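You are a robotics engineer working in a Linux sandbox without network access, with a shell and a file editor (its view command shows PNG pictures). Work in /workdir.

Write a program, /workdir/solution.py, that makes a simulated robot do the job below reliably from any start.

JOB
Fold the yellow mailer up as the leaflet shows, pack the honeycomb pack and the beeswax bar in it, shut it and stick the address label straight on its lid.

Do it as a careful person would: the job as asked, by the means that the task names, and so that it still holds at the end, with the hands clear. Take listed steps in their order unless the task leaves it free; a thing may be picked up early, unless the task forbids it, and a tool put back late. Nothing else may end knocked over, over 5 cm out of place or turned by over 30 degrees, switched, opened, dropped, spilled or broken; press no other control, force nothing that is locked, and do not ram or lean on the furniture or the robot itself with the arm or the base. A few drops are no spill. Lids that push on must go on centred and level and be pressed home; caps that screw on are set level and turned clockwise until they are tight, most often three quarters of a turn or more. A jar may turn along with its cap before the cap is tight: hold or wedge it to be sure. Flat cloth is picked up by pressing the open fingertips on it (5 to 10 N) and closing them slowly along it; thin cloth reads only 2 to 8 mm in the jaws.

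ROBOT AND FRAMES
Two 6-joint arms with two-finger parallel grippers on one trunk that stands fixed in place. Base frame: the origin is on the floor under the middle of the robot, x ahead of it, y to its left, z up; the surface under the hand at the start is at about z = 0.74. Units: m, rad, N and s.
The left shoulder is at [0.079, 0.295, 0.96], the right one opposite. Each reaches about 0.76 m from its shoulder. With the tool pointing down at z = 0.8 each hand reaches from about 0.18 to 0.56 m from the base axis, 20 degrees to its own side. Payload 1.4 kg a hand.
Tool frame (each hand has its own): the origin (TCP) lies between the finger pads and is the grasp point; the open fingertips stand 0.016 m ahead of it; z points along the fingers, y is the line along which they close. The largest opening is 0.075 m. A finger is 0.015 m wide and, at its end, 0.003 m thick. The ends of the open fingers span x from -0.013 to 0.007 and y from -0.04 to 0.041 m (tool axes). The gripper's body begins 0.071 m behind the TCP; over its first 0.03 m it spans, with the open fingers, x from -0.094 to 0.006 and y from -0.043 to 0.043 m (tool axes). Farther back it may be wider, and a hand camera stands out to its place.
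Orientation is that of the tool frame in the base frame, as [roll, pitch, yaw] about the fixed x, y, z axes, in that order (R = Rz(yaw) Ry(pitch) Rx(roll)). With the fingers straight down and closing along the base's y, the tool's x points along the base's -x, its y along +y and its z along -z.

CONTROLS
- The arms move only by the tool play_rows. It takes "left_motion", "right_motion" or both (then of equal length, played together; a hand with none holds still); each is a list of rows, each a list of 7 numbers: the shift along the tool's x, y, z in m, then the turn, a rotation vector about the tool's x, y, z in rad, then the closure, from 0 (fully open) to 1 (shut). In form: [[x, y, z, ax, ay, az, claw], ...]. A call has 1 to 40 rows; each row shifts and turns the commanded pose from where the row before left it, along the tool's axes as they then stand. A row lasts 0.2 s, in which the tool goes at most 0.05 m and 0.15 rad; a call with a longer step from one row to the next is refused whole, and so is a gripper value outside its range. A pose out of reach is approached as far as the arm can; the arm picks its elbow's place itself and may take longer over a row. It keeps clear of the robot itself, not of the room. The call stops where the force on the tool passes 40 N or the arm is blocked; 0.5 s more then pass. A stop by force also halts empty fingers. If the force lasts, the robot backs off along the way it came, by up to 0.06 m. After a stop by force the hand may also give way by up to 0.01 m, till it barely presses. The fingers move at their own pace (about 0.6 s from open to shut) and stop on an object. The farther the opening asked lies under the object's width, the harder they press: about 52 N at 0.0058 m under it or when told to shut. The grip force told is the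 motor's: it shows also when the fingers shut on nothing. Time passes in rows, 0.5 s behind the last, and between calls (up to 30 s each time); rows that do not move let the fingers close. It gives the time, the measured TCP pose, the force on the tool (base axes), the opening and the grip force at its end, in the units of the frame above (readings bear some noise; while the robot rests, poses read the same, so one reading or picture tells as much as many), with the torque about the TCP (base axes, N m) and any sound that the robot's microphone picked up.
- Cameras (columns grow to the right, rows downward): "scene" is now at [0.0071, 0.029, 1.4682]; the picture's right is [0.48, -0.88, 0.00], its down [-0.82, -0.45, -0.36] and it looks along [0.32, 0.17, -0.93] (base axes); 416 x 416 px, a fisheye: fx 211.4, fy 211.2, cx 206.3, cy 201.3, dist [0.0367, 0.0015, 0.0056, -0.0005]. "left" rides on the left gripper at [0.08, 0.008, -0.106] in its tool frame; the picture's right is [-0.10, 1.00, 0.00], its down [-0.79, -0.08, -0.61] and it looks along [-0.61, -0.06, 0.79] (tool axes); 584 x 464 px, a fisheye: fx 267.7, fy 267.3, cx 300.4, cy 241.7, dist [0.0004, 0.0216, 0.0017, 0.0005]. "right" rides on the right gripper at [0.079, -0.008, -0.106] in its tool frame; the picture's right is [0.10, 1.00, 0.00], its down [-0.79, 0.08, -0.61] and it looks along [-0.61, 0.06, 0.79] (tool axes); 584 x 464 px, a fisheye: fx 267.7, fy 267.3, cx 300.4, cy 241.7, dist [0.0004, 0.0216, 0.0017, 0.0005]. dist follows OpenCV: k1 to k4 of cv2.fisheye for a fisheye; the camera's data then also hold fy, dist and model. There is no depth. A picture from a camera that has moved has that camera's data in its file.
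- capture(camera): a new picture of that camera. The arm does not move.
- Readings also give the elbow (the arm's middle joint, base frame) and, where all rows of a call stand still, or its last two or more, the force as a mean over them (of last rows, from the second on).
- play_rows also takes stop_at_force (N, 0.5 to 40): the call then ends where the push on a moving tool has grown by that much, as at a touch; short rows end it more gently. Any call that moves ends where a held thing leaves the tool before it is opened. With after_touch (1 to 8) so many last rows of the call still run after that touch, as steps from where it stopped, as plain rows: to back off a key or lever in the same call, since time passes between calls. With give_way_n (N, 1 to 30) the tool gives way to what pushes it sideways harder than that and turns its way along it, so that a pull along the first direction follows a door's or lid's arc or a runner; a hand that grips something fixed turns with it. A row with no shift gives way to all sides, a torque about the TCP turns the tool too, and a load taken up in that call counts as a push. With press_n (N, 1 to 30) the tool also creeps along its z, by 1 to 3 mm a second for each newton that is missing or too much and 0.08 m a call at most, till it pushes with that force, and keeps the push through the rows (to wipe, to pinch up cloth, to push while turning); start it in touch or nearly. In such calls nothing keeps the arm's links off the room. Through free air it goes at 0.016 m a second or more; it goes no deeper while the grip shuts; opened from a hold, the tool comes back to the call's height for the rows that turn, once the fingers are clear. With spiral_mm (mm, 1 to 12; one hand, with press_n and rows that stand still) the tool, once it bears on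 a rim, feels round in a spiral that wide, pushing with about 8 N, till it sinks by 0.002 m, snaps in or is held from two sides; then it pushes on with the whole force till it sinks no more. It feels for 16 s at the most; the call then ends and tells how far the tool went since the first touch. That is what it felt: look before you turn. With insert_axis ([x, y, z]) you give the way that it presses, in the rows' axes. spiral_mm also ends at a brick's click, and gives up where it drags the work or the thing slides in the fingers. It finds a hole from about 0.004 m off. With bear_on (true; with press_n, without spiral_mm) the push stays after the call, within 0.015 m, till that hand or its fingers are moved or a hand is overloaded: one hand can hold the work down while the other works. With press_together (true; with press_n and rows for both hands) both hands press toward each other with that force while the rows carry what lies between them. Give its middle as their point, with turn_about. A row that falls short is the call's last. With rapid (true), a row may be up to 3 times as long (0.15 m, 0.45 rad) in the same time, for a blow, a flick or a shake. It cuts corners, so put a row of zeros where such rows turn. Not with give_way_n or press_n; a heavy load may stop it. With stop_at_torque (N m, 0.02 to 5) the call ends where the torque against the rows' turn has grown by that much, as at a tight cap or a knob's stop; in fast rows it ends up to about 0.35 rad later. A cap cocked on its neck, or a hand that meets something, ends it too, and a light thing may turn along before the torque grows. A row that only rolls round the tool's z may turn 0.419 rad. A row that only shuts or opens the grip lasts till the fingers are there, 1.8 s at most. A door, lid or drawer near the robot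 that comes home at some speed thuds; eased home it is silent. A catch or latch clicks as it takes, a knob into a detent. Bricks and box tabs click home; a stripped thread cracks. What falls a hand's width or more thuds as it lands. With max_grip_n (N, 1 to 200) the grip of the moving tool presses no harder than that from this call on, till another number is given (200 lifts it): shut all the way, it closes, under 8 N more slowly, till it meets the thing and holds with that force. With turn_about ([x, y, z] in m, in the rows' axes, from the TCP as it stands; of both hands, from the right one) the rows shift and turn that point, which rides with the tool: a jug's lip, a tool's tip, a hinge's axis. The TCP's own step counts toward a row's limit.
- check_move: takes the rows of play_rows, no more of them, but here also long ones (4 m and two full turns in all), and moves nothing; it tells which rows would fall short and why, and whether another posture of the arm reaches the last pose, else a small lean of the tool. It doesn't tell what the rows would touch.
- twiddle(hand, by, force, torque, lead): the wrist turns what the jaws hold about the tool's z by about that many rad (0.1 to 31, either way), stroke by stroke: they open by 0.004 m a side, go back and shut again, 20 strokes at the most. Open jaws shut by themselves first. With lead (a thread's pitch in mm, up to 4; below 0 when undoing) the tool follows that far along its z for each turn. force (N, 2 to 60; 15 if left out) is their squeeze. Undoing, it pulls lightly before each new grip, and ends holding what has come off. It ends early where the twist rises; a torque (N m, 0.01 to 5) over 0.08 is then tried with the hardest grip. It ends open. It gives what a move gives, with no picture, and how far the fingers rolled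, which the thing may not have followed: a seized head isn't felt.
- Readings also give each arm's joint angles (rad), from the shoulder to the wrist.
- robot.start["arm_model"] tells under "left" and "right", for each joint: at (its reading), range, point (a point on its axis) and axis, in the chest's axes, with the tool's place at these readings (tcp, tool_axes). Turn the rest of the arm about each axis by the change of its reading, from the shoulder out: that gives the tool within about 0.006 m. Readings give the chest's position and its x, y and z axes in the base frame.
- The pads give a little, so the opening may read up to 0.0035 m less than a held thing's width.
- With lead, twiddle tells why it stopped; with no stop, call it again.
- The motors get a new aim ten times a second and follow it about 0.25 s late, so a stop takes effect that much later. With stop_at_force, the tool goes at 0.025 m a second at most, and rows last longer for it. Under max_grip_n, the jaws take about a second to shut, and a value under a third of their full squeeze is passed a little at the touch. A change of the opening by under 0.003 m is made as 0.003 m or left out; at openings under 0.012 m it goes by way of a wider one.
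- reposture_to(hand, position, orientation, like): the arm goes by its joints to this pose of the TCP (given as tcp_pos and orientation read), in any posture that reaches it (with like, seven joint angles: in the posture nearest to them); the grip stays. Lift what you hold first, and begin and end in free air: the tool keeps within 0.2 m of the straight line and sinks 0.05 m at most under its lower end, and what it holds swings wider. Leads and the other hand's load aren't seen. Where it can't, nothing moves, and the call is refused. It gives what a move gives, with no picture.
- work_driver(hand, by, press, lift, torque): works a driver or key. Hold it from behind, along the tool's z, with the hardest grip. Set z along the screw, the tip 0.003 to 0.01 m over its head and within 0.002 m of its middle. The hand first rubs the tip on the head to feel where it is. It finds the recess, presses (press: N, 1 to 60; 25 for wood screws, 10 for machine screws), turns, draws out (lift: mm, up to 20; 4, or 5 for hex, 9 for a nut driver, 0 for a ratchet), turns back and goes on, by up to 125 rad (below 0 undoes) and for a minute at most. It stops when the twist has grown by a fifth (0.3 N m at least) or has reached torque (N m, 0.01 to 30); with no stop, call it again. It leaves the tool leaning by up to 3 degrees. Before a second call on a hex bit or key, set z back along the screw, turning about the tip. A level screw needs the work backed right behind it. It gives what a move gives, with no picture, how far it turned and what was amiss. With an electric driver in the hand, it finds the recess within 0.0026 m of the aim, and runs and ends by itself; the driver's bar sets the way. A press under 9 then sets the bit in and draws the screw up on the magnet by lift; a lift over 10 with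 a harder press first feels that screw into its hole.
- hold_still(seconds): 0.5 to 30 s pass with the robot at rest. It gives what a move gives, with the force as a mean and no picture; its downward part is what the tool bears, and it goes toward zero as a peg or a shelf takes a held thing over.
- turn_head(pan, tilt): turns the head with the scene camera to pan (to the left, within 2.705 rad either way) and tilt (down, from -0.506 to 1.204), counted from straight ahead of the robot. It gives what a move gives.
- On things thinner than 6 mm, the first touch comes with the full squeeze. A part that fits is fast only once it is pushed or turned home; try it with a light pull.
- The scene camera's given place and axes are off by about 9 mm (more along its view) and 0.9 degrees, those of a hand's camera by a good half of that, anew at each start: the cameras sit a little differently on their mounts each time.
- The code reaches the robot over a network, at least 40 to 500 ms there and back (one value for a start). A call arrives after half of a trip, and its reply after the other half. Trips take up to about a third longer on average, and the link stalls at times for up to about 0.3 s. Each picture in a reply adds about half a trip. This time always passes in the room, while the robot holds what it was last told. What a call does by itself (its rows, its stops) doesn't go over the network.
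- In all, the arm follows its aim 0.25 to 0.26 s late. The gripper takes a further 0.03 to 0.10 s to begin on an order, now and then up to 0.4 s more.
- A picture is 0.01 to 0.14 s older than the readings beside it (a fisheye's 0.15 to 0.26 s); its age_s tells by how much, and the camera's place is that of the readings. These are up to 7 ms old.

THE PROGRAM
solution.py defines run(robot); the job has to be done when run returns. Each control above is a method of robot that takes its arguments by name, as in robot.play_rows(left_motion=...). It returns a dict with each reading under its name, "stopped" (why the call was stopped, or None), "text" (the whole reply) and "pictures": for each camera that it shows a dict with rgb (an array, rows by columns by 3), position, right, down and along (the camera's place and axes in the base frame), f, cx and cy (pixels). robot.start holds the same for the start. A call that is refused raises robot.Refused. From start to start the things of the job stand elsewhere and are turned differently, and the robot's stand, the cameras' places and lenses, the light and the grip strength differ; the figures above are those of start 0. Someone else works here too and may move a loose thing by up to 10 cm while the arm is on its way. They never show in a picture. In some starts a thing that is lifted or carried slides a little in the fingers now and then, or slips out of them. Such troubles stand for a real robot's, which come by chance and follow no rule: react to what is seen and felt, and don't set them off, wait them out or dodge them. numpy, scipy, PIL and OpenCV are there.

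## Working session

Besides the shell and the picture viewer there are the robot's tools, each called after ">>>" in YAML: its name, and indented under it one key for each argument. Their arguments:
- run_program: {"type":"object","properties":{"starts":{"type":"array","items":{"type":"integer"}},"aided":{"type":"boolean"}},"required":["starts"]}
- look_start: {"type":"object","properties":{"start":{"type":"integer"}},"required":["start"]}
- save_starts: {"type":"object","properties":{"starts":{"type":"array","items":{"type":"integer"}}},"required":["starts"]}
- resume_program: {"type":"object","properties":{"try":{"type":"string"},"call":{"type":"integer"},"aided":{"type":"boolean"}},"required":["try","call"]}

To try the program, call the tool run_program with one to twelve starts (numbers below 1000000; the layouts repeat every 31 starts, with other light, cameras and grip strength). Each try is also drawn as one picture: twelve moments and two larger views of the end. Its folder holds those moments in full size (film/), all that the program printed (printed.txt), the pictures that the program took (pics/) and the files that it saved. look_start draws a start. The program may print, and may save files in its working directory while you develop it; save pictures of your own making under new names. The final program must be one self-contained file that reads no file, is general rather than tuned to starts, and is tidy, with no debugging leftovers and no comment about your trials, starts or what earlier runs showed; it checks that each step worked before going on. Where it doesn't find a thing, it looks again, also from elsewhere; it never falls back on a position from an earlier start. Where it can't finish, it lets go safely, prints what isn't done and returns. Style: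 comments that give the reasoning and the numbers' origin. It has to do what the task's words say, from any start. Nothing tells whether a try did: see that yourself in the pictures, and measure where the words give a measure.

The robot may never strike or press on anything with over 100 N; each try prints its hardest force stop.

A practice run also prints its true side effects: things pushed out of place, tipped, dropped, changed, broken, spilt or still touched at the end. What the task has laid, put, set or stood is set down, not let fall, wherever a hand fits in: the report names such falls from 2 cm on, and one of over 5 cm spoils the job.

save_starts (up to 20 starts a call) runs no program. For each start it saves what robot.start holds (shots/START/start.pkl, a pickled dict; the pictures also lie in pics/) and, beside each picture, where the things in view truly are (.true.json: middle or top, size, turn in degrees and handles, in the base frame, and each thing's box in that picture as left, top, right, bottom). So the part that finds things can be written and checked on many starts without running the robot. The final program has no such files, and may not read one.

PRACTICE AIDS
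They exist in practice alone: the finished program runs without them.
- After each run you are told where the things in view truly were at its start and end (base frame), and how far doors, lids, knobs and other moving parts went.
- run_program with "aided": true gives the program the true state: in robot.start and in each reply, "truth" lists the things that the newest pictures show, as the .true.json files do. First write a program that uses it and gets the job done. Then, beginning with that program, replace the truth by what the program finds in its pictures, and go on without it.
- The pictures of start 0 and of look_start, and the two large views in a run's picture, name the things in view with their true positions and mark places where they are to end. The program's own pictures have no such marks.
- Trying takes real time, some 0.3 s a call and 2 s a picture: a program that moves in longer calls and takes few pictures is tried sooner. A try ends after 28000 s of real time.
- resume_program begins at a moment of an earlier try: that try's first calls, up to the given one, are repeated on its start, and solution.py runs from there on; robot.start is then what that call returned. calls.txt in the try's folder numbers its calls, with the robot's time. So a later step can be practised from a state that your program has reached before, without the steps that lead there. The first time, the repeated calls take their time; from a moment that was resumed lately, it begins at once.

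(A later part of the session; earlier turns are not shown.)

View /workdir/dev/v.png

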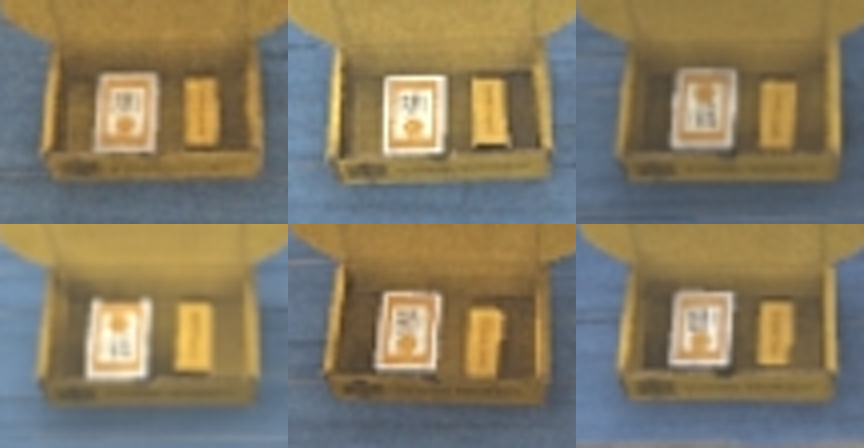

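```bash
cd /workdir/dev; wc -l p_*.py x_dev.py; cat p_core.py
```

```text
   112 p_box.py
   333 p_core.py
   858 p_job.py
   898 p_ops.py
    96 p_plan.py
    13 p_run.py
   239 p_see.py
   308 p_work.py
   139 x_dev.py
  2996 total
import contextlib
import itertools
import re
from functools import partial

import cv2
import numpy as np
from scipy.spatial import ConvexHull, cKDTree
from scipy.spatial.transform import Rotation
from scipy.stats import qmc

HANDS = ("left", "right")
TABLE = 0.74
X, Y, UP = np.eye(3)


class Upset(Exception):
    """A step has gone wrong in a way that a fresh look and another try may mend."""


class Unfinished(Exception):
    """The job cannot go on."""


def unit(v):
    v = np.asarray(v, float)
    return v / np.linalg.norm(v)


def rot(v):
    """Rotation matrix of a rotation vector (Rodrigues)."""
    return cv2.Rodrigues(np.asarray(v, float))[0]


def rotvec(R):
    return Rotation.from_matrix(R).as_rotvec()


def rx(deg):
    return rot([np.radians(deg), 0, 0])


def ry(deg):
    return rot([0, np.radians(deg), 0])


def rz(deg):
    return rot([0, 0, np.radians(deg)])


def cross(a, b):
    return np.array([a[1] * b[2] - a[2] * b[1], a[2] * b[0] - a[0] * b[2], a[0] * b[1] - a[1] * b[0]])


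DOWN = np.diag([-1.0, 1.0, -1.0])
TIP = np.array([0.0, 0.0, 0.016])
JOINTS = [0, 1, 3, 4, 5, 6]
STIFFNESS = np.array([250, 300, 250, 12, 12, 9.0])


def skin(corners, spacing):
    """Points all over the convex hull of some corners, about spacing apart."""
    corners, points = np.array(corners, float), []
    for a, b, c in corners[ConvexHull(corners).simplices]:
        n = int(max(np.linalg.norm(b - a), np.linalg.norm(c - a), np.linalg.norm(c - b)) / spacing) + 1
        points += [a + (b - a) * i / n + (c - a) * j / n for i in range(n + 1) for j in range(n + 1 - i)]
    points = np.array(points)
    return points[np.unique(np.round(points / spacing), axis=0, return_index=True)[1]]


def block(xs, ys, zs):
    return np.array([[x, y, z] for x in xs for y in ys for z in zs], float)


def tube(a, b, radius, rings):
    u = unit(cross(b - a, [0.3, 0.5, 0.8]))
    v = cross(unit(b - a), u)
    turn = np.arange(10)[:, None] * np.pi / 5
    return (np.linspace(a, b, rings)[:, None] + radius * (np.cos(turn) * u + np.sin(turn) * v)).reshape(-1, 3)


# The hand's shape in tool axes. A finger is a triangular blade: straight on the camera's side, sloping by 45 degrees on
# the other, 3 mm thick at its end. Behind it come the gripper's body, its motor and the camera on a stalk.
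BLADE = np.r_[skin(np.r_[block((6, -6), (0, 3), (16,)), block((6,), (0, 22), (-55,)), block((-60,), (0, 24), (-35, -55))], 6),
              skin(np.r_[block((6,), (0, 22), (-55, -71)), block((-60,), (0, 24), (-35,)), block((-100,), (0, 28), (-45, -71))], 10)] / 1000
PALM = np.r_[skin(block((-94, 6), (-43, 43), (-101, -71)), 12), tube(np.array([-44, 0, -101]), np.array([-44, 0, -200]), 33, 7),
             tube(np.array([-10, 0, -100]), np.array([80, 0, -122]), 12, 8), skin(block((68, 98), (-22, 22), (-136, -104)), 10)] / 1000


class Arm:
    """One arm's kinematics, as read and as it truly stands."""

    load = np.zeros((0, 3))

    def __init__(self, name, start):
        m = start["arm_model"][name]
        self.name = name
        chest = np.array(start["chest position"])
        self.at = np.array(m["at"])[JOINTS]
        self.range = np.array(m["range"])[JOINTS]
        self.point = np.array(m["point"])[JOINTS] + chest
        self.axis = np.array([unit(m["axis"][j]) for j in JOINTS])
        self.tcp = np.array(m["tcp"]) + chest
        self.tool = Rotation.from_matrix(np.array(m["tool_axes"]).T).as_matrix()
        # errors: 6 joint offsets, foot turn and shift, camera mount turn and shift
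        self.err = np.zeros(18)
        self.aim = None
        self.miss = 0.0  # dev
        self.read(start)
        self.sync()
        self.q_home = self.q

    def read(self, reply):
        n = self.name
        self.q = np.array(reply[n + "_joint angles"])[JOINTS]
        self.p = np.array(reply[n + "_tcp_pos"])
        self.R = Rotation.from_euler("xyz", reply[n + "_orientation"]).as_matrix()
        self.force = np.array(reply.get(n + "_mean force", reply[n + "_wrist_force"]))
        self.width = reply[n + "_grip_width"]

    def sync(self):
        self.cmd = (self.p, self.R)
        self.aim = Aim(*self.pose(), self.aim.claw if self.aim else 0.0)
        self.q_goal = self.q

    def chain(self, q):
        R, t = np.eye(3), np.zeros(3)
        axes, points = [], []
        for j in range(6):
            a, p = R @ self.axis[j], R @ self.point[j] + t
            axes.append(a)
            points.append(p)
            Q = rot(a * (q[j] - self.at[j]))
            R, t = Q @ R, Q @ (t - p) + p
        return R @ self.tcp + t, R @ self.tool, np.array(axes), np.array(points)

    def true_chain(self, q, err=None):
        err = self.err if err is None else err
        p, R, axes, points = self.chain(q + err[:6])
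        F, foot = rot(err[6:9]), self.point[0]
        return F @ (p - foot) + foot + err[9:12], F @ R, axes @ F.T, (points - foot) @ F.T + foot + err[9:12]

    def exact_q(self):
        """Joint angles refined by the pose reading, which has more digits."""
        p, R, axes, points = self.chain(self.q)
        J = np.vstack([np.cross(axes, p - points).T, axes.T * 0.1])
        e = np.r_[self.p - p, rotvec(self.R @ R.T) * 0.1]
        return self.q + np.linalg.solve(J.T @ J + 1e-4 * np.eye(6), J.T @ e)

    def pose(self):
        """True place of the shut fingertips and the tool's axes."""
        p, R = self.true_chain(self.exact_q())[:2]
        return p + R @ TIP, R

    def solve(self, tip, R, q):
        """Joint angles for a true pose, and how far they miss it."""
        p = tip - R @ TIP
        for _ in range(40):
            pq, Rq, axes, points = self.true_chain(q)
            e = np.r_[p - pq, rotvec(R @ Rq.T) * 0.2]
            miss = np.linalg.norm(e)
            if miss < 2e-5:
                break
            J = np.vstack([np.cross(axes, pq - points).T, axes.T * 0.2])
            step = np.linalg.solve(J.T @ J + 1e-5 * np.eye(6), J.T @ e)
            step *= min(1.0, 0.4 / np.abs(step).max())
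            new = np.clip(q + step, self.range[:, 0] + 0.01, self.range[:, 1] - 0.01)
            if np.abs(new - q).max() < 1e-5:
                break
            q = new
        return q, miss

    def posture(self, aim):
        """The joint angles for an aim; None unless there is room to spare at the joints and the elbow is not yet straight."""
        # the fourth joint lies about 0.25 m behind the fingertips, which rules most poses out at once
        if np.linalg.norm(aim.tip() + aim.R @ [-0.044, 0, -0.256] - self.point[1]) > 0.55:
            return None
        q, miss = self.solve(aim.tip(), aim.R, self.q_home)
        points = self.chain(q)[3]
        spare = np.minimum(q - self.range[:, 0], self.range[:, 1] - q).min()
        return q if miss < 1e-3 and spare > 0.08 and np.linalg.norm(points[3] - points[1]) < 0.497 else None

    def aim_at(self, q, claw):
        p, R = self.true_chain(q)[:2]
        return Aim(p + R @ TIP, R, claw)

    def shape(self, q, claw):
        """Points on the hand, the wrist and the forearm."""
        p, R, axes, at = self.true_chain(q)
        finger = BLADE + [0, 0.0375 * (1 - claw), 0]
        return np.r_[np.r_[finger, finger * [1, -1, 1], PALM, self.load] @ R.T + p, tube(at[3] - 0.038 * axes[3], at[3] + 0.038 * axes[3], 0.033, 5),
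                     tube(at[4] - 0.07 * axes[4], at[4] + 0.02 * axes[4], 0.03, 6), tube(at[3], at[2] + 0.04 * UP, 0.03, 14)]

    def sweep(self, aims):
        return np.vstack([self.shape(self.solve(aim.tip(), aim.R, self.q_home)[0], aim.claw) for aim in aims])

    def row(self, aim):
        """The row that takes the commanded pose to an aim."""
        self.q_goal, miss = self.solve(aim.tip(), aim.R, self.q_goal)
        self.miss = max(self.miss, miss)  # dev
        axes, points = self.true_chain(self.q_goal)[2:]
        p, R = self.chain(self.q_goal + (np.cross(axes, aim.p - points) @ aim.push + axes @ aim.twist) / STIFFNESS)[:2]
        p0, R0 = self.cmd
        shift, turn = R0.T @ (p - p0), rotvec(R0.T @ R)
        # a row that would be too long is cut to the limit; the next one makes up for it
        part = 1 / max(1, np.linalg.norm(shift) / 0.0495, np.linalg.norm(turn) / 0.149)
        self.cmd, self.aim = (p0 + R0 @ shift * part, R0 @ rot(turn * part)), aim
        return [float(v) for v in np.r_[shift * part, turn * part, aim.claw]]

    def where(self):
        """True place of the tool point that the last aim was about."""
        tip, R = self.pose()
        return tip + R @ (self.aim.at - TIP)


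class Aim:
    """Where a point of the tool (at) is to be, the tool's axes, the closure and the force it is to exert."""

    twist = np.zeros(3)

    def __init__(self, p, R, claw, at=TIP, push=(0, 0, 0), twist=(0, 0, 0)):
        self.p, self.R, self.claw = np.asarray(p, float), R, float(claw)
        self.at, self.push, self.twist = np.asarray(at, float), np.asarray(push, float), np.asarray(twist, float)

    def tip(self):
        return self.p + self.R @ (TIP - self.at)

    def but(self, shift=0.0, **changes):
        values = dict(p=self.p + shift, R=self.R, claw=self.claw, at=self.at, push=self.push, twist=self.twist)
        return Aim(**{**values, **changes})

    def turned(self, point, Q):
        return self.but(p=point + Q @ (self.p - point), R=Q @ self.R)

    def toward(self, other, t):
        p = self.p + self.R @ (other.at - self.at)
        R = self.R @ rot(rotvec(self.R.T @ other.R) * t)
        return Aim(p + (other.p - p) * t, R, other.claw, other.at, self.push + (other.push - self.push) * t,
                   self.twist + (other.twist - self.twist) * t)


class Rig:
    def __init__(self, robot):
        self.robot = robot
        self.reply, self.clicks, self.blocked = robot.start, 0, set()
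        self.arms = {h: Arm(h, robot.start) for h in HANDS}

    def note(self, reply):
        self.reply = reply
        self.clicks += (reply.get("heard") or "").count("click")
        for arm in self.arms.values():
            arm.read(reply)
        return reply

    def anchor(self, hand):
        """Rows are relative; an absolute order to stay put tells what the commanded pose is."""
        arm = self.arms[hand]
        p, R = arm.p, arm.R
        try:
            self.note(self.robot.reposture_to(hand=hand, position=p.tolist(), like=list(self.reply[hand + "_joint angles"]),
                                              orientation=Rotation.from_matrix(R).as_euler("xyz").tolist()))
        except self.robot.Refused:
            pass
        arm.sync()
        arm.cmd = (p, R)

    def move(self, paths, step=0.035, turn=0.12, rest=0, tries=3, **options):
        """paths: {hand: [Aim, ...]}, equally long, with straight lines between."""
        steps = {hand: [] for hand in paths}
        for goals in zip(*paths.values()):
            starts = [(steps[hand] or [self.arms[hand].aim])[-1] for hand in paths]
            n = max(max(1, np.linalg.norm(b.tip() - a.tip()) / step, np.linalg.norm(rotvec(a.R.T @ b.R)) / turn, np.linalg.norm(b.push - a.push) / 3)
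                    for a, b in zip(starts, goals))
            for hand, a, b in zip(paths, starts, goals):
                steps[hand] += [a.toward(b, t) for t in np.linspace(0, 1, int(np.ceil(n - 1e-6)) + 1)[1:]]
        steps = {hand: aims + aims[-1:] * rest for hand, aims in steps.items()}
        count = len(steps[hand])
        for first in range(0, count, 40):
            rows = {hand + "_motion": [self.arms[hand].row(aim) for aim in aims[first:first + 40]] for hand, aims in steps.items()}
            self.misses(paths)  # dev
            reply = self.note(self.robot.play_rows(**rows, **options))
            if reply["stopped"] or "out of reach" in reply["text"]:
                print("stopped:", reply["stopped"], [l for l in reply["text"].split("\n") if "out of reach" in l])  # dev
                # a stop voids the commands of both arms, so a hand that was holding has to bear on again
                resting = {hand: [arm.aim] for hand, arm in self.arms.items() if hand not in paths}
                for hand in HANDS:
                    self.anchor(hand)
                if resting and tries:
                    self.move(resting, tries=0)
                # Card that springs off a finger counts as a thing lost, and a row that falls short ends the call.
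                # Only a blocked moving hand is a reason to give up.
                short = re.search(r"out of reach.*?row (\d+)", reply["text"])
                row = re.search(r"row (\d+) \((\w+) hand", reply["stopped"] or "")
                if reply["stopped"] and (not row or row[2] in paths and "left the tool" not in reply["stopped"]):
                    self.blocked.update(paths)
                    raise Upset("a hand has met something in its way")
                done = first + (int(row[1]) - 1 if row else int(short[1]) if short else count)
                if done < count and not tries:
                    raise Upset("a hand does not get there")
                if done < count:
                    self.move({hand: aims[done:] for hand, aims in steps.items()}, step, turn, 0, tries - 1, **options)
                return

    def go(self, hand, *path, **options):
        self.move({hand: path}, **options)

    def wait(self, seconds):
        self.note(self.robot.hold_still(seconds=seconds))


def tool(jaws, camera, lean=0.0, pitch=0.0):
    """Tool axes: fingers down, closing along jaws, the camera on the given side; the tips are then swung
    away from the camera by pitch and toward jaws by lean (degrees)."""
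    x = cross(UP, jaws)
    x = unit(x) * np.sign(x @ camera)
    R = np.c_[x, cross(-UP, x), -UP]
    return rot(cross(-UP, unit(jaws)) * np.radians(lean)) @ rot(cross(UP, x) * np.radians(pitch)) @ R


def fingertip(R, toward, opening):
    """The tool point at the gripping face's end, on the finger that lies toward this direction. It is the corner
    on the camera's side, which is lowest when the tips swing away from the camera."""
    return TIP + [0.006, np.sign(R[:, 1] @ toward) * opening / 2000, 0]


def corner(R):
    """The lowest corner of the shut fingertips."""
    return TIP + [0.006, -0.003 * np.sign(R[2, 1]), 0]


def claw(opening):
    """The closure for an opening in mm."""
    return 1 - opening / 75
```

```bash
cd /workdir/dev; cat p_box.py; cat p_run.py; cat mk.py; cat /tmp/ed.py
```

```text
# The blank as it lies flat, in mm: x to its right, y toward the lid, origin in the middle of the floor.
# Each panel: its parent, a point of its crease, the way it points from there, and its outline.
CARD = 2.6
PANELS = {
    "floor": (None, (0, 0), (0, 1), [(-98, -59), (98, -59), (98, 59), (-98, 59)]),
    "front": ("floor", (0, -59), (0, -1), [(-94.7, -59), (-94.7, -116.5), (94.7, -116.5), (94.7, -59)]),
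    "back": ("floor", (0, 59), (0, 1), [(94.7, 59), (94.7, 117), (-94.7, 117), (-94.7, 59)]),
    "lid": ("back", (0, 117), (0, 1), [(87, 117), (87, 231.7), (-87, 231.7), (-87, 117)]),
    "tuck": ("lid", (0, 231.7), (0, 1), [(82.5, 231.7), (82.5, 262), (80, 274), (74, 281), (64, 284), (-64, 284),
                                         (-74, 281), (-80, 274), (-82.5, 262), (-82.5, 231.7)]),
}
SIDE_PANELS = {
    "front ear": ("front", (94.7, -88), [(94.7, -114.8), (123, -113.2), (148.5, -100), (148.5, -62), (94.7, -62)]),
    "back ear": ("back", (94.7, 88), [(94.7, 62), (148.5, 62), (148.5, 100), (123, 113.2), (94.7, 114.8)]),
    "wing": ("lid", (87, 188), [(87, 119.5), (100, 123.5), (110, 131), (122, 146), (135.5, 168), (135.5, 209), (87, 225.5)]),
    "outer": ("floor", (98, 0), [(98, -60.5), (156, -60.5), (156, 60.5), (98, 60.5)]),
    "top": ("outer", (156, 0), [(156, -56.5), (163, -56.3), (163, 56.3), (156, 56.5)]),
    "inner": ("top", (163, 0), [(163, -56.3), (218, -53.5), (218, 53.5), (163, 56.3)]),
}
SIGN = {"left": -1, "right": 1}
for _side, _s in SIGN.items():
    for _name, (_parent, _at, _outline) in SIDE_PANELS.items():
        PANELS[f"{_side} {_name}"] = (f"{_side} {_parent}" if _parent in SIDE_PANELS else _parent, (_s * _at[0], _at[1]), (_s, 0),
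                                      [(_s * x, y) for x, y in _outline[::_s]])
SLABS = [(name, np.array([(x, y, z) for x, y in outline for z in (-CARD / 2, CARD / 2)])) for name, (*_, outline) in PANELS.items()]
SLABS += [(side + " inner", block((s * 218, s * 220.5), (t * 21, t * 41), (-CARD / 2, CARD / 2))) for side, s in SIGN.items() for t in (-1, 1)]
FACES = {name: skin([(x, y, z) for x, y in panel[3] for z in (-0.1, 0.1)], 5) for name, panel in PANELS.items()}


class Box:
    """Where the mailer is and how far each crease is folded (degrees)."""

    def __init__(self, x, y, yaw, angles=None):
        self.x, self.y, self.yaw = x, y, yaw
        self.angles = dict.fromkeys(PANELS, 0.0) if angles is None else dict(angles)

    @property
    def R(self):
        return rz(self.yaw)

    def p(self, x, y, z):
        """A place given in the mailer's axes (mm over the table), in the base frame."""
        return np.array([self.x, self.y, TABLE]) + self.R @ np.array([x, y, z], float) / 1000

    def local(self, p):
        return self.R.T @ (p - [self.x, self.y, TABLE]) * 1000

    def frames(self, angles=None):
        """For each panel the turn and shift that take the flat card's middle plane to the mailer's axes."""
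        angles = {**self.angles, **(angles or {})}
        frames = {"floor": (np.eye(3), np.array([0, 0, CARD / 2]))}
        for name, (parent, at, out, _) in PANELS.items():
            if parent:
                R, t = frames[parent]
                Q, at = rot(np.array([out[1], -out[0], 0]) * np.radians(angles[name])), np.array([*at, 0])
                frames[name] = (R @ Q, t + R @ (at - Q @ at))
        return frames

    def on(self, name, point, angles=None):
        """A point of a panel (as given on the flat blank) and the panel's axes, in the base frame."""
        R, t = self.frames(angles)[name]
        return self.p(*(R @ np.array(point, float) + t)), self.R @ R

    def at(self, x, y, yaw, **angles):
        return Box(x, y, yaw, {**self.angles, **angles})

    def bodies(self):
        """The corners of each convex part, in the base frame."""
        frames, R, middle = self.frames(), self.R, self.p(0, 0, 0)
        return [(corners @ frames[name][0].T + frames[name][1]) @ R.T / 1000 + middle for name, corners in SLABS]

    def standing(self, angles=None, but=()):
        """Points on all the card that stands clear of the table."""
        points = np.vstack([FACES[name] @ R.T + t for name, (R, t) in self.frames(angles).items() if name == "floor" or name not in but])
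        return points[points[:, 2] > 12] @ self.R.T / 1000 + self.p(0, 0, 0)

    def spots(self):
        """Places (mailer's axes) where a fingertip can press: on card that lies flat, away from edges and from what stands."""
        frames = self.frames()
        flat = np.zeros((420, 460), np.uint8)
        for name, (*_, outline) in PANELS.items():
            if frames[name][0][2, 2] > 0.99:
                cv2.fillPoly(flat, [np.int32(outline) + [230, 125]], 1)
        inside = cv2.distanceTransform(flat, cv2.DIST_L2, 5)
        spots = np.array([(x, y, CARD) for x in range(-210, 211, 15) for y in range(-105, 280, 15) if inside[y + 125, x + 230] > 22])
        standing = self.standing()
        if len(standing):
            tree = cKDTree((standing - self.p(0, 0, 0)) @ self.R[:, :2] * 1000)
            spots = spots[tree.query(spots[:, :2])[0] > 70]
        return spots


class Thing:
    """A block that stands on the table: its middle, the way its length points, and its size in mm."""

    def __init__(self, x, y, yaw, size, base=TABLE):
        self.x, self.y, self.yaw, self.size, self.base = x, y, yaw, size, base

    def p(self, x, y, z):
        return np.array([self.x, self.y, self.base]) + rz(self.yaw) @ np.array([x, y, z], float) / 1000

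    def at(self, x, y, yaw):
        return Thing(x, y, yaw, self.size, self.base)

    def bodies(self):
        length, width, height = self.size
        return [block((-length / 2, length / 2), (-width / 2, width / 2), (0, height)) @ rz(self.yaw).T / 1000 + self.p(0, 0, 0)]

    def points(self):
        return skin(self.bodies()[0], 0.006)


def run(robot):
    job = Job(robot)
    steps = job.steps()
    for k, (_, step) in enumerate(steps):
        try:
            step()
        except (Upset, Unfinished, robot.Refused) as trouble:
            print(f"Stopped: {trouble}. Not done: {'; '.join(name for name, _ in steps[k:])}.")
            job.give_up()
            return
    print("The mailer is folded, packed, shut and labelled.")
"""mk.py FROM TO [RUN:START:FROM:TO ...] : dev solution; fresh starts run stages FROM..TO, resumed tries run their own"""
import sys,re,glob,base64,pickle,os
os.chdir('/workdir/dev')
src=''.join(open(f).read() for f in('p_core.py','p_box.py','p_see.py','p_plan.py','p_work.py','p_job.py','x_dev.py'))
names=re.search(r"NAMES='(.*?)'",src)[1].split()
span=lambda a,b:names[names.index(a):names.index(b)+1]
S={}
for arg in sys.argv[3:]:
    r,s,a,b=arg.split(':');d=f'/workdir/runs/{int(r):03d}_start{s}';raw=open(f'{d}/state_{a}.pkl','rb').read()
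    t=float(re.search(rf'^== {a} (\S+)',open(d+'/log.txt').read(),re.M)[1]);S[t]=(span(a,b),base64.b64encode(raw).decode())
    print('resume',os.path.basename(d),'call',pickle.loads(raw)['calls'],'time',t)
open('../solution.py','w').write(src+f'\nRUN={span(*sys.argv[1:3])}\nSTATE={S!r}\n')
import sys
def sub(f,a,b):
    s=open(f).read()
    if s.count(a)!=1: print('!!!',f,s.count(a),a[:70]); return
    open(f,'w').write(s.replace(a,b))
```

```bash
cd /workdir/dev; cat p_see.py p_plan.py
```

```text
# A raster over the table, on which pictures and shapes are compared: rows run along x, columns along y.
CELL = 0.0025
CORNER = np.array([0.05, -0.85])
RASTER = np.stack(np.meshgrid(np.arange(400), np.arange(680), indexing="ij"), -1) * CELL + CORNER


def cells(xy):
    """Column and row of places on the table."""
    return ((xy - CORNER) / CELL)[..., ::-1]


def fill(shapes):
    """The cells inside some convex shapes, each given by points on the table."""
    mask = np.zeros(RASTER.shape[:2], np.uint8)
    for shape in shapes:
        cv2.fillConvexPoly(mask, cv2.convexHull(np.int32(cells(shape[:, :2]) * 16)), 1, shift=4)
    return mask > 0


def distance(mask):
    return np.minimum(cv2.distanceTransform(np.uint8(~mask), cv2.DIST_L2, 5) * CELL, 9)


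def grown(mask, by):
    return distance(mask) <= by


def warmth(rgb):
    return (rgb[..., 0] - rgb[..., 2]) / (rgb.sum(-1) + 30)


class View:
    """A picture and the true place of its camera. Things are found by their outlines against the blue table."""

    def __init__(self, picture, p, R):
        self.lens, self.p, self.R = picture, p, R
        rgb = cv2.GaussianBlur(picture["rgb"].astype(np.float32), (0, 0), 0.7)
        # The bluest pixels are the table's; giving it one colour takes the camera's cast and brightness out.
        # The warmth is then -0.13 for the table, -0.05 to 0 for grey and white, and 0.22 for yellow.
        warm = warmth(rgb)
        rgb *= [105, 130, 160] / np.median(rgb[warm < np.percentile(warm, 2) + 0.03], axis=0)
        warm, light = warmth(rgb), rgb.mean(-1)
        # Only white is bright in all three colours. A closing takes out the label's print, which would pass for its edge.
        self.warm, self.paper = warm, cv2.morphologyEx(rgb.min(-1), cv2.MORPH_CLOSE, cv2.getStructuringElement(cv2.MORPH_ELLIPSE, (7, 7)))
        table, yellow = (warm < -0.085) & (light < 190), warm > 0.1
        kinds = {"yellow": (yellow, table), "pale": (~table & (light > 105), table), "dark": (~table & ~yellow & (light < 125), table),
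                 "white": (self.paper > 165, self.paper < 155)}
        # 1 where a pixel has the colour of that kind of thing, -1 where it has that of its background
        self.signs = {kind: np.float32(inside) - outside for kind, (inside, outside) in kinds.items()}
        self.maps = {}

    def project(self, points):
        d = (points - self.p) @ self.R
        r = np.hypot(d[..., 0], d[..., 1]) + 1e-9
        angle = np.arctan2(r, d[..., 2])
        scale = angle * np.polyval([*self.lens["dist"][::-1], 1], angle ** 2) / r
        return d[..., :2] * scale[..., None] * [self.lens["f"], self.lens["fy"]] + [self.lens["cx"], self.lens["cy"]]

    def shadow(self, points):
        """Where the rays through some points meet the table."""
        d = points - self.p
        return self.p[:2] + d[..., :2] * (TABLE - self.p[2]) / np.minimum(d[..., 2:], -0.01)

    def pixels(self, image, uv):
        return cv2.remap(image, np.float32(uv), None, cv2.INTER_LINEAR)

    def map(self, kind):
        if kind not in self.maps:
            self.maps[kind] = self.pixels(self.signs[kind], self.project(np.dstack([RASTER, np.full(RASTER.shape[:2], TABLE)])))
        return self.maps[kind]

    def covers(self, *things):
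        """The cells of the raster that some things hide from this camera."""
        return fill(self.shadow(body) for thing in things for body in thing.bodies())

    def agreement(self, box):
        """The area of yellow less that of the table within the mailer's silhouette, in square cm."""
        return self.map("yellow")[self.covers(box)].sum() * CELL ** 2 * 1e4

    def misses(self, thing):
        """How much of the table shows well inside a thing's silhouette, in square cm. Hands in the way do not count."""
        return np.sum(self.map("yellow")[~grown(~self.covers(thing), 0.008)] < -0.5) * CELL ** 2 * 1e4

    def match(self, thing, kind, reach, turns, known=()):
        """Slide and turn a thing's silhouette to where it is filled and has background all round: the thing there, and a score up to 1."""
        pad = int(reach / CELL)
        signs = np.pad(np.where(grown(self.covers(*known), 0.004), np.float32(-1), self.map(kind)) if known else self.map(kind), pad)
        best = (-1, thing)
        for turn in turns:
            inside = self.covers(thing.at(thing.x, thing.y, thing.yaw + turn))
            if not inside.any():
                continue
            near = grown(inside, 0.012)
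            col, row, width, height = cv2.boundingRect(np.uint8(near))
            template = (inside / inside.sum() - (near & ~inside) / (near & ~inside).sum())[row:row + height, col:col + width]
            scores = cv2.matchTemplate(signs[row:row + height + 2 * pad, col:col + width + 2 * pad], np.float32(template / 2), cv2.TM_CCORR)
            _, score, _, (dy, dx) = cv2.minMaxLoc(scores)
            if score > best[0]:
                best = (score, thing.at(thing.x + (dx - pad) * CELL, thing.y + (dy - pad) * CELL, thing.yaw + turn))
        return best[1], best[0]

    def outline(self, bodies):
        """Points on the silhouette of some convex bodies, as mixtures of their corners, and the outward normals in the picture."""
        corners = np.vstack(bodies)
        flat, uv = self.shadow(corners), self.project(corners)
        firsts = np.cumsum([0] + [len(body) for body in bodies])
        hulls = [a + cv2.convexHull(np.float32(flat[a:b] * 1000), returnPoints=False)[:, 0] for a, b in zip(firsts, firsts[1:])]
        tail, head = np.concatenate(hulls), np.concatenate([np.roll(hull, -1) for hull in hulls])
        side = (flat[head] - flat[tail]) @ [[0, -1], [1, 0]]
        side /= np.linalg.norm(side, axis=1, keepdims=True) + 1e-12
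        counts = np.minimum(np.linalg.norm(uv[head] - uv[tail], axis=1) // 3, 30).astype(int)
        edge = np.repeat(np.arange(len(tail)), counts)
        mix = np.zeros((len(edge), len(corners)))
        mix[range(len(edge)), head[edge]] = along = np.concatenate([(np.arange(n) + 0.5) / max(n, 1) for n in counts])
        mix[range(len(edge)), tail[edge]] = 1 - along
        points = mix @ corners
        # a point counts where no other body lies within three pixels of it
        beyond = self.shadow(points) + side[edge] * 3 * np.linalg.norm(points - self.p, axis=1, keepdims=True) / self.lens["f"]
        outside = beyond @ side.T > np.sum(flat[tail] * side, 1)
        free = np.logical_or.reduceat(outside, np.cumsum([0] + [len(hull) for hull in hulls[:-1]]), axis=1).all(1)
        at = self.project(points)
        normal = (self.project(points + 1e-3 * (corners[head] - corners[tail])[edge]) - at) @ [[0, 1], [-1, 0]]
        return mix[free], at[free], (normal / np.linalg.norm(normal, axis=1, keepdims=True))[free]

    def edges(self, at, normal, kind, radius):
        """Along each normal, how far off the step from the thing's colour to its background lies, and whether there is one."""
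        steps = np.arange(-radius - 3, radius + 3.1, 0.5)
        uv = at[:, None] + steps[:, None] * normal[:, None]
        # shade and shadows change the warmth little; only the white label is better told by its brightness
        value, sign = self.pixels(self.paper if kind == "white" else self.warm, uv), self.pixels(self.signs[kind], uv)
        slope = (value[:, 4:-8] - value[:, 8:-4]) * (1 - 0.5 * np.abs(steps[6:-6]) / radius)
        slope *= (sign[:, 1:-11] > 0.5) & (sign[:, 11:-1] < -0.5)
        k = slope.argmax(1)
        window = value[np.arange(len(k))[:, None], k[:, None] + np.arange(13)]
        # the edge lies where a sharp step would hold the same amount of the thing's colour
        share = (window - window[:, -1:]) / np.maximum(window[:, :1] - window[:, -1:], 1e-6)
        return steps[k] + (np.clip(share, 0, 1).sum(1) - 0.5) / 2, slope.max(1) > 0

    def fit(self, make, spread, kind, radii):
        """Fit the bodies make(x) to the picture, with x expected about 0 within spread. Gives x, its information
        matrix, and the part of the outline that was found where the fit puts it."""
        spread = np.r_[spread, 0.5]
        x, H, found = np.zeros(len(spread)), np.eye(len(spread)), 0.0
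        for radius in radii:
            mix, at, normal = self.outline(make(x[:-1] * spread[:-1]))
            if len(at) == 0:
                break
            off, seen = self.edges(at, normal, kind, radius)
            # the last unknown is a bias in pixels, by which blur and shading move all edges outward
            J = [np.sum((self.project(mix @ np.vstack(make(((x + dx) * spread)[:-1]))) - at) * normal, 1) / 0.01 for dx in np.eye(len(x))[:-1] * 0.01]
            J = np.c_[np.transpose(J), np.full(len(at), spread[-1])][seen]
            off, step = off[seen] - x[-1] * spread[-1], np.zeros(len(x))
            for scale in np.geomspace(radius, max(radius / 6, 0.6), 6):
                weight = 1 / (1 + ((off - J @ step) / scale) ** 2) ** 2
                H = J.T @ (J * weight[:, None]) + np.eye(len(x))
                step = np.linalg.solve(H, J.T @ (off * weight) - x)
            x, found = x + step, np.sum(np.abs(off - J @ step) < 1.5) / len(at)
        return (x * spread)[:-1], np.linalg.inv((np.linalg.inv(H) * np.outer(spread, spread))[:-1, :-1]), found

    def refine(self, thing, kind, loose=None, radii=(5, 3, 2)):
        """The thing's place by its edges. loose: the creases that are fitted too, with the doubt about each in degrees."""
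        loose = loose or {}
        moved = lambda x: thing.at(thing.x + x[0], thing.y + x[1], thing.yaw + x[2], **{n: thing.angles[n] + d for n, d in zip(loose, x[3:])})
        x, _, found = self.fit(lambda x: moved(x).bodies(), [0.01, 0.01, 8, *loose.values()], kind, radii)
        return moved(x), found


class Eyes:
    """Takes pictures, and learns from the flat blank where the cameras and the hands truly are."""

    # The errors to expect. Of an arm: joint offsets, turn and shift of its foot, turn and shift of its camera.
    ARM = np.repeat([0.03, 0.02, 0.003, 0.008, 0.004], [6, 3, 3, 3, 3])
    HEAD = np.array([0.012, 0.012, 0.012, 0.006, 0.006, 0.009])
    # what that leaves unexplained in one picture: sag and play of the joints
    PLAY = np.repeat([0.002, 0.0007], 3)

    def __init__(self, rig):
        self.rig = rig
        self.head = np.zeros(6)
        self.blanks, self.sights = [], []

    def place(self, camera, picture, q, err):
        """The camera's true place and axes, for given errors."""
        p, R = np.array(picture["position"]), Rotation.from_matrix(np.c_[picture["right"], picture["down"], picture["along"]]).as_matrix()
        if camera == "scene":
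            return p + R @ err[3:], R @ rot(err[:3])
        arm = self.rig.arms[camera]
        (p0, R0), (p1, R1) = arm.chain(q)[:2], arm.true_chain(q, err)[:2]
        return p1 + R1 @ (R0.T @ (p - p0) + err[15:]), R1 @ rot(err[12:15]) @ R0.T @ R

    def view(self, camera="scene"):
        picture, arm = self.rig.robot.capture(camera=camera)["pictures"][camera], self.rig.arms.get(camera)
        q = arm.exact_q() if arm else None
        view = View(picture, *self.place(camera, picture, q, arm.err if arm else self.head))
        view.source = (camera, picture, q)
        return view

    def sight(self, view):
        """Note where a camera stands as told by the newest blank's outline. Tells whether the blank was seen well."""
        blank = self.blanks[-1]
        seen, _ = view.match(blank, "yellow", 0.04, range(-9, 10, 3))
        bodies = seen.bodies()
        # to turn and shift the camera is to move the blank the other way
        x, H, found = view.fit(lambda x: [(body - view.p - x[3:]) @ rot(x[:3]) + view.p for body in bodies],
                               np.repeat([0.04, 0.012], 3), "yellow", (20, 12, 7, 4, 2, 2))
        good = found > 0.3
        if good:
            weights = np.linalg.cholesky(np.linalg.inv(np.linalg.inv(H) * 4 + np.diag(self.PLAY ** 2))).T
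            self.sights.append((view.source, len(self.blanks) - 1, seen, view.p + x[3:], rot(x[:3]) @ view.R, weights))
        return good

    def calibrate(self):
        """The errors of both arms and the head's camera, and the blank's places, that explain all sights best."""
        spread = np.r_[self.ARM, self.ARM, self.HEAD, [0.03, 0.03, 3] * len(self.blanks)]
        start = np.r_[np.zeros(42), np.ravel([(b.x, b.y, b.yaw) for b in self.blanks])]

        def misfit(x):
            v = start + x * spread
            errors, out = dict(left=v[:18], right=v[18:36], scene=v[36:42]), [x]
            for (camera, picture, q), k, seen, p, R, weights in self.sights:
                blank = Box(*v[42 + 3 * k:45 + 3 * k])
                p1, R1 = self.place(camera, picture, q, errors[camera])
                out.append(weights @ np.r_[rotvec(seen.R @ blank.R.T @ R1 @ R.T), seen.p(*blank.local(p1)) - p])
            return np.concatenate(out)

        # the problem is nearly linear, so one Jacobian serves; reweighting keeps a bad sight from pulling
        x = (np.r_[self.rig.arms["left"].err, self.rig.arms["right"].err, self.head, start[42:]] - start) / spread
        off = misfit(x)
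        J = np.transpose([(misfit(x + dx) - off) / 0.01 for dx in np.eye(len(x)) * 0.01])
        for turn in range(8):
            weight = np.r_[np.ones(len(x)), np.repeat(1 / (1 + np.mean(off[len(x):].reshape(-1, 6) ** 2, 1) * (turn > 1) / 4), 6)]
            x = x - np.linalg.solve(J.T @ (J * weight[:, None]), J.T @ (off * weight))
            off = misfit(x)
        v = start + x * spread
        self.rig.arms["left"].err, self.rig.arms["right"].err, self.head = v[:18], v[18:36], v[36:42]
        self.blanks = [Box(*pose) for pose in v[42:].reshape(-1, 3)]
        self.res = off[len(v):].reshape(-1, 6)  # dev


def patches(*rectangles):
    """Points 10 mm apart over some rectangles (x from, x to, y from, y to)."""
    return np.vstack([block(np.linspace(x0, x1, int(abs(x1 - x0) / 10) + 2), np.linspace(y0, y1, int((y1 - y0) / 10) + 2), [0])
                      for x0, x1, y0, y1 in rectangles])


def look_up(image, points):
    col, row = np.moveaxis(np.round(cells(points[..., :2])).astype(int), -1, 0)
    return image[np.clip(row, 0, image.shape[0] - 1), np.clip(col, 0, image.shape[1] - 1)]


def placed(points, box):
    return points @ box.R.T / 1000 + box.p(0, 0, 0)


# The room that each part of the work takes, in the mailer's axes: the card, and the parts of a hand that are lower than the
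# feeder's top (on the right) or the goods' (on the left). The figures follow from the hand's shape and its aims.
BLANK = np.vstack([np.linspace([*a, 0], [*b, 0], 5) for *_, outline in PANELS.values() for a, b in zip(outline, outline[1:] + outline[:1])])
FLAT_WORK = np.r_[BLANK, patches((140, 213, 60, 185), (-272, -218, -45, 50), (-190, -140, 60, 145))]
ROLL_WORK = patches((-130, 330, -65, 60), (220, 300, -168, -65), (218, 264, 60, 95))
LID_WORK = patches((-150, 150, -90, 90))
# The blank turns about a point 50 mm behind the floor's middle, where its enclosing circle is least.
PIVOT = np.array([0, 50, 0])


class Table:
    """The table's top and what stands on it besides the things of the job, as the scene camera shows it."""

    def __init__(self, view, known):
        opened = lambda mask: grown(~grown(~mask, 0.007), 0.007)
        blue = view.map("yellow") < -0.5
        _, parts, stats, _ = cv2.connectedComponentsWithStats(np.uint8(opened(blue)))
        top = fill([RASTER[blue & (parts > 0) & (stats[parts, cv2.CC_STAT_AREA] * CELL ** 2 > 0.01)]])
        self.inside = distance(~top)
        # card may hang over the front edge; behind the table's middle, whatever is not blue may be the leaflet
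        self.other = opened(~blue & ~grown(view.covers(*known), 0.012) & (top | (RASTER[..., 0] > 0.5)))
        rim = RASTER[::4, ::4][(self.other & grown(~self.other, 0.012) & (RASTER[..., 0] < 0.8))[::4, ::4]]
        self.wall = np.vstack([np.c_[rim, np.full(len(rim), TABLE + z)] for z in np.arange(0, 0.28, 0.012)])

    def clearance(self, things):
        """How far each cell is from the nearest obstacle; below 0 inside one."""
        taken = self.other | fill(body for thing in things for body in thing.bodies())
        return distance(taken) - distance(~taken)

    def station(self, work, fixed, loose, near, spread):
        """A place for the mailer, its front toward the robot: near a wanted one, with room for the work and on the table."""
        free, goods = self.clearance(fixed), [distance(fill(thing.bodies())) for thing in loose]

        def cost(box):
            points = placed(work, box)
            short = max(0.018 - look_up(free, points).min(), 0.025 - look_up(self.inside, box.p(0, -81, 0)), 0)
            return (np.sum(((np.array([box.x, box.y]) - near) / spread) ** 2) + (short / 0.004) ** 2
                    + sum(0.7 * (look_up(good, points).min() < 0.025) for good in goods))

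        return min((Box(x, y, -90) for x in np.arange(0.38, 0.451, 0.005) for y in np.arange(-0.12, 0.261, 0.005)), key=cost)


class Route:
    """The cheapest ways to slide and turn the flat blank to a goal, on a grid of 2 cm and 10 degrees."""

    STEP = np.array([0.02, 0.02, 10])
    MOVES = np.array([move for move in np.ndindex(3, 3, 3) if move != (1, 1, 1)]) - 1
    # a turn of 10 degrees takes the fingertips about 3 cm
    LENGTHS = np.linalg.norm(MOVES * [0.02, 0.02, 0.03], axis=1)

    def __init__(self, table, fixed, loose, goal):
        self.goal, self.first = goal, np.r_[goal.p(*PIVOT)[:2], goal.yaw] - self.STEP * [10, 18, 0]
        free, goods = table.clearance(fixed), distance(fill(body for thing in loose for body in thing.bodies()))
        middles = (np.stack(np.meshgrid(range(21), range(37), indexing="ij"), -1) * 0.02 + self.first[:2])
        cost = np.zeros((21, 37, 36))
        for k in range(36):
            points = middles[:, :, None] + ((BLANK - PIVOT) @ rz(goal.yaw + 10 * k).T)[:, :2] / 1000
            near = np.maximum(0.045 - look_up(free, points).min(2), 0) / 0.01
            hanging = np.maximum(np.mean(look_up(table.inside, points) == 0, 2) - 0.05, 0) / 0.05
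            far = np.maximum(np.linalg.norm((middles - [0.43, 0]) * [1, 0.5], axis=2) - 0.08, 0) / 0.03
            cost[..., k] = 1 + near ** 3 + 1000 * np.mean(look_up(free, points) <= 0, 2) + hanging ** 2 + far ** 2 + (look_up(goods, points).min(2) < 0.03)
        cost[[0, -1]] = cost[:, [0, -1]] = 1e6
        self.cost, self.togo = cost, np.full(cost.shape, np.inf)
        self.togo[10, 18, 0] = 0
        for _ in range(70):
            for move, length in zip(self.MOVES, self.LENGTHS):
                self.togo = np.minimum(self.togo, np.roll(self.togo, -move, (0, 1, 2)) + cost * length)

    def poses(self, box):
        """The blank's poses from where it is to the goal."""
        here = np.r_[box.p(*PIVOT)[:2], box.yaw]
        node, path = np.clip(np.round((here - self.first) / self.STEP).astype(int), [1, 1, -999], [19, 35, 999]), [here]
        index = lambda node: tuple(np.transpose(node % self.cost.shape))
        while self.togo[index(node)] > 0:
            node = node + self.MOVES[np.argmin(self.togo[index(node + self.MOVES)] + self.cost[index(node)] * self.LENGTHS)]
            path.append(self.first + node * self.STEP)
        path = np.array(path[:max(len(path) - 1, 1)] + [self.first + node * self.STEP])
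        path[1:-1] = (path[:-2] + path[1:-1] + path[2:]) / 3
        return [box.at(*(np.array([x, y]) - (rz(yaw) @ PIVOT)[:2] / 1000), yaw) for x, y, yaw in path]
```

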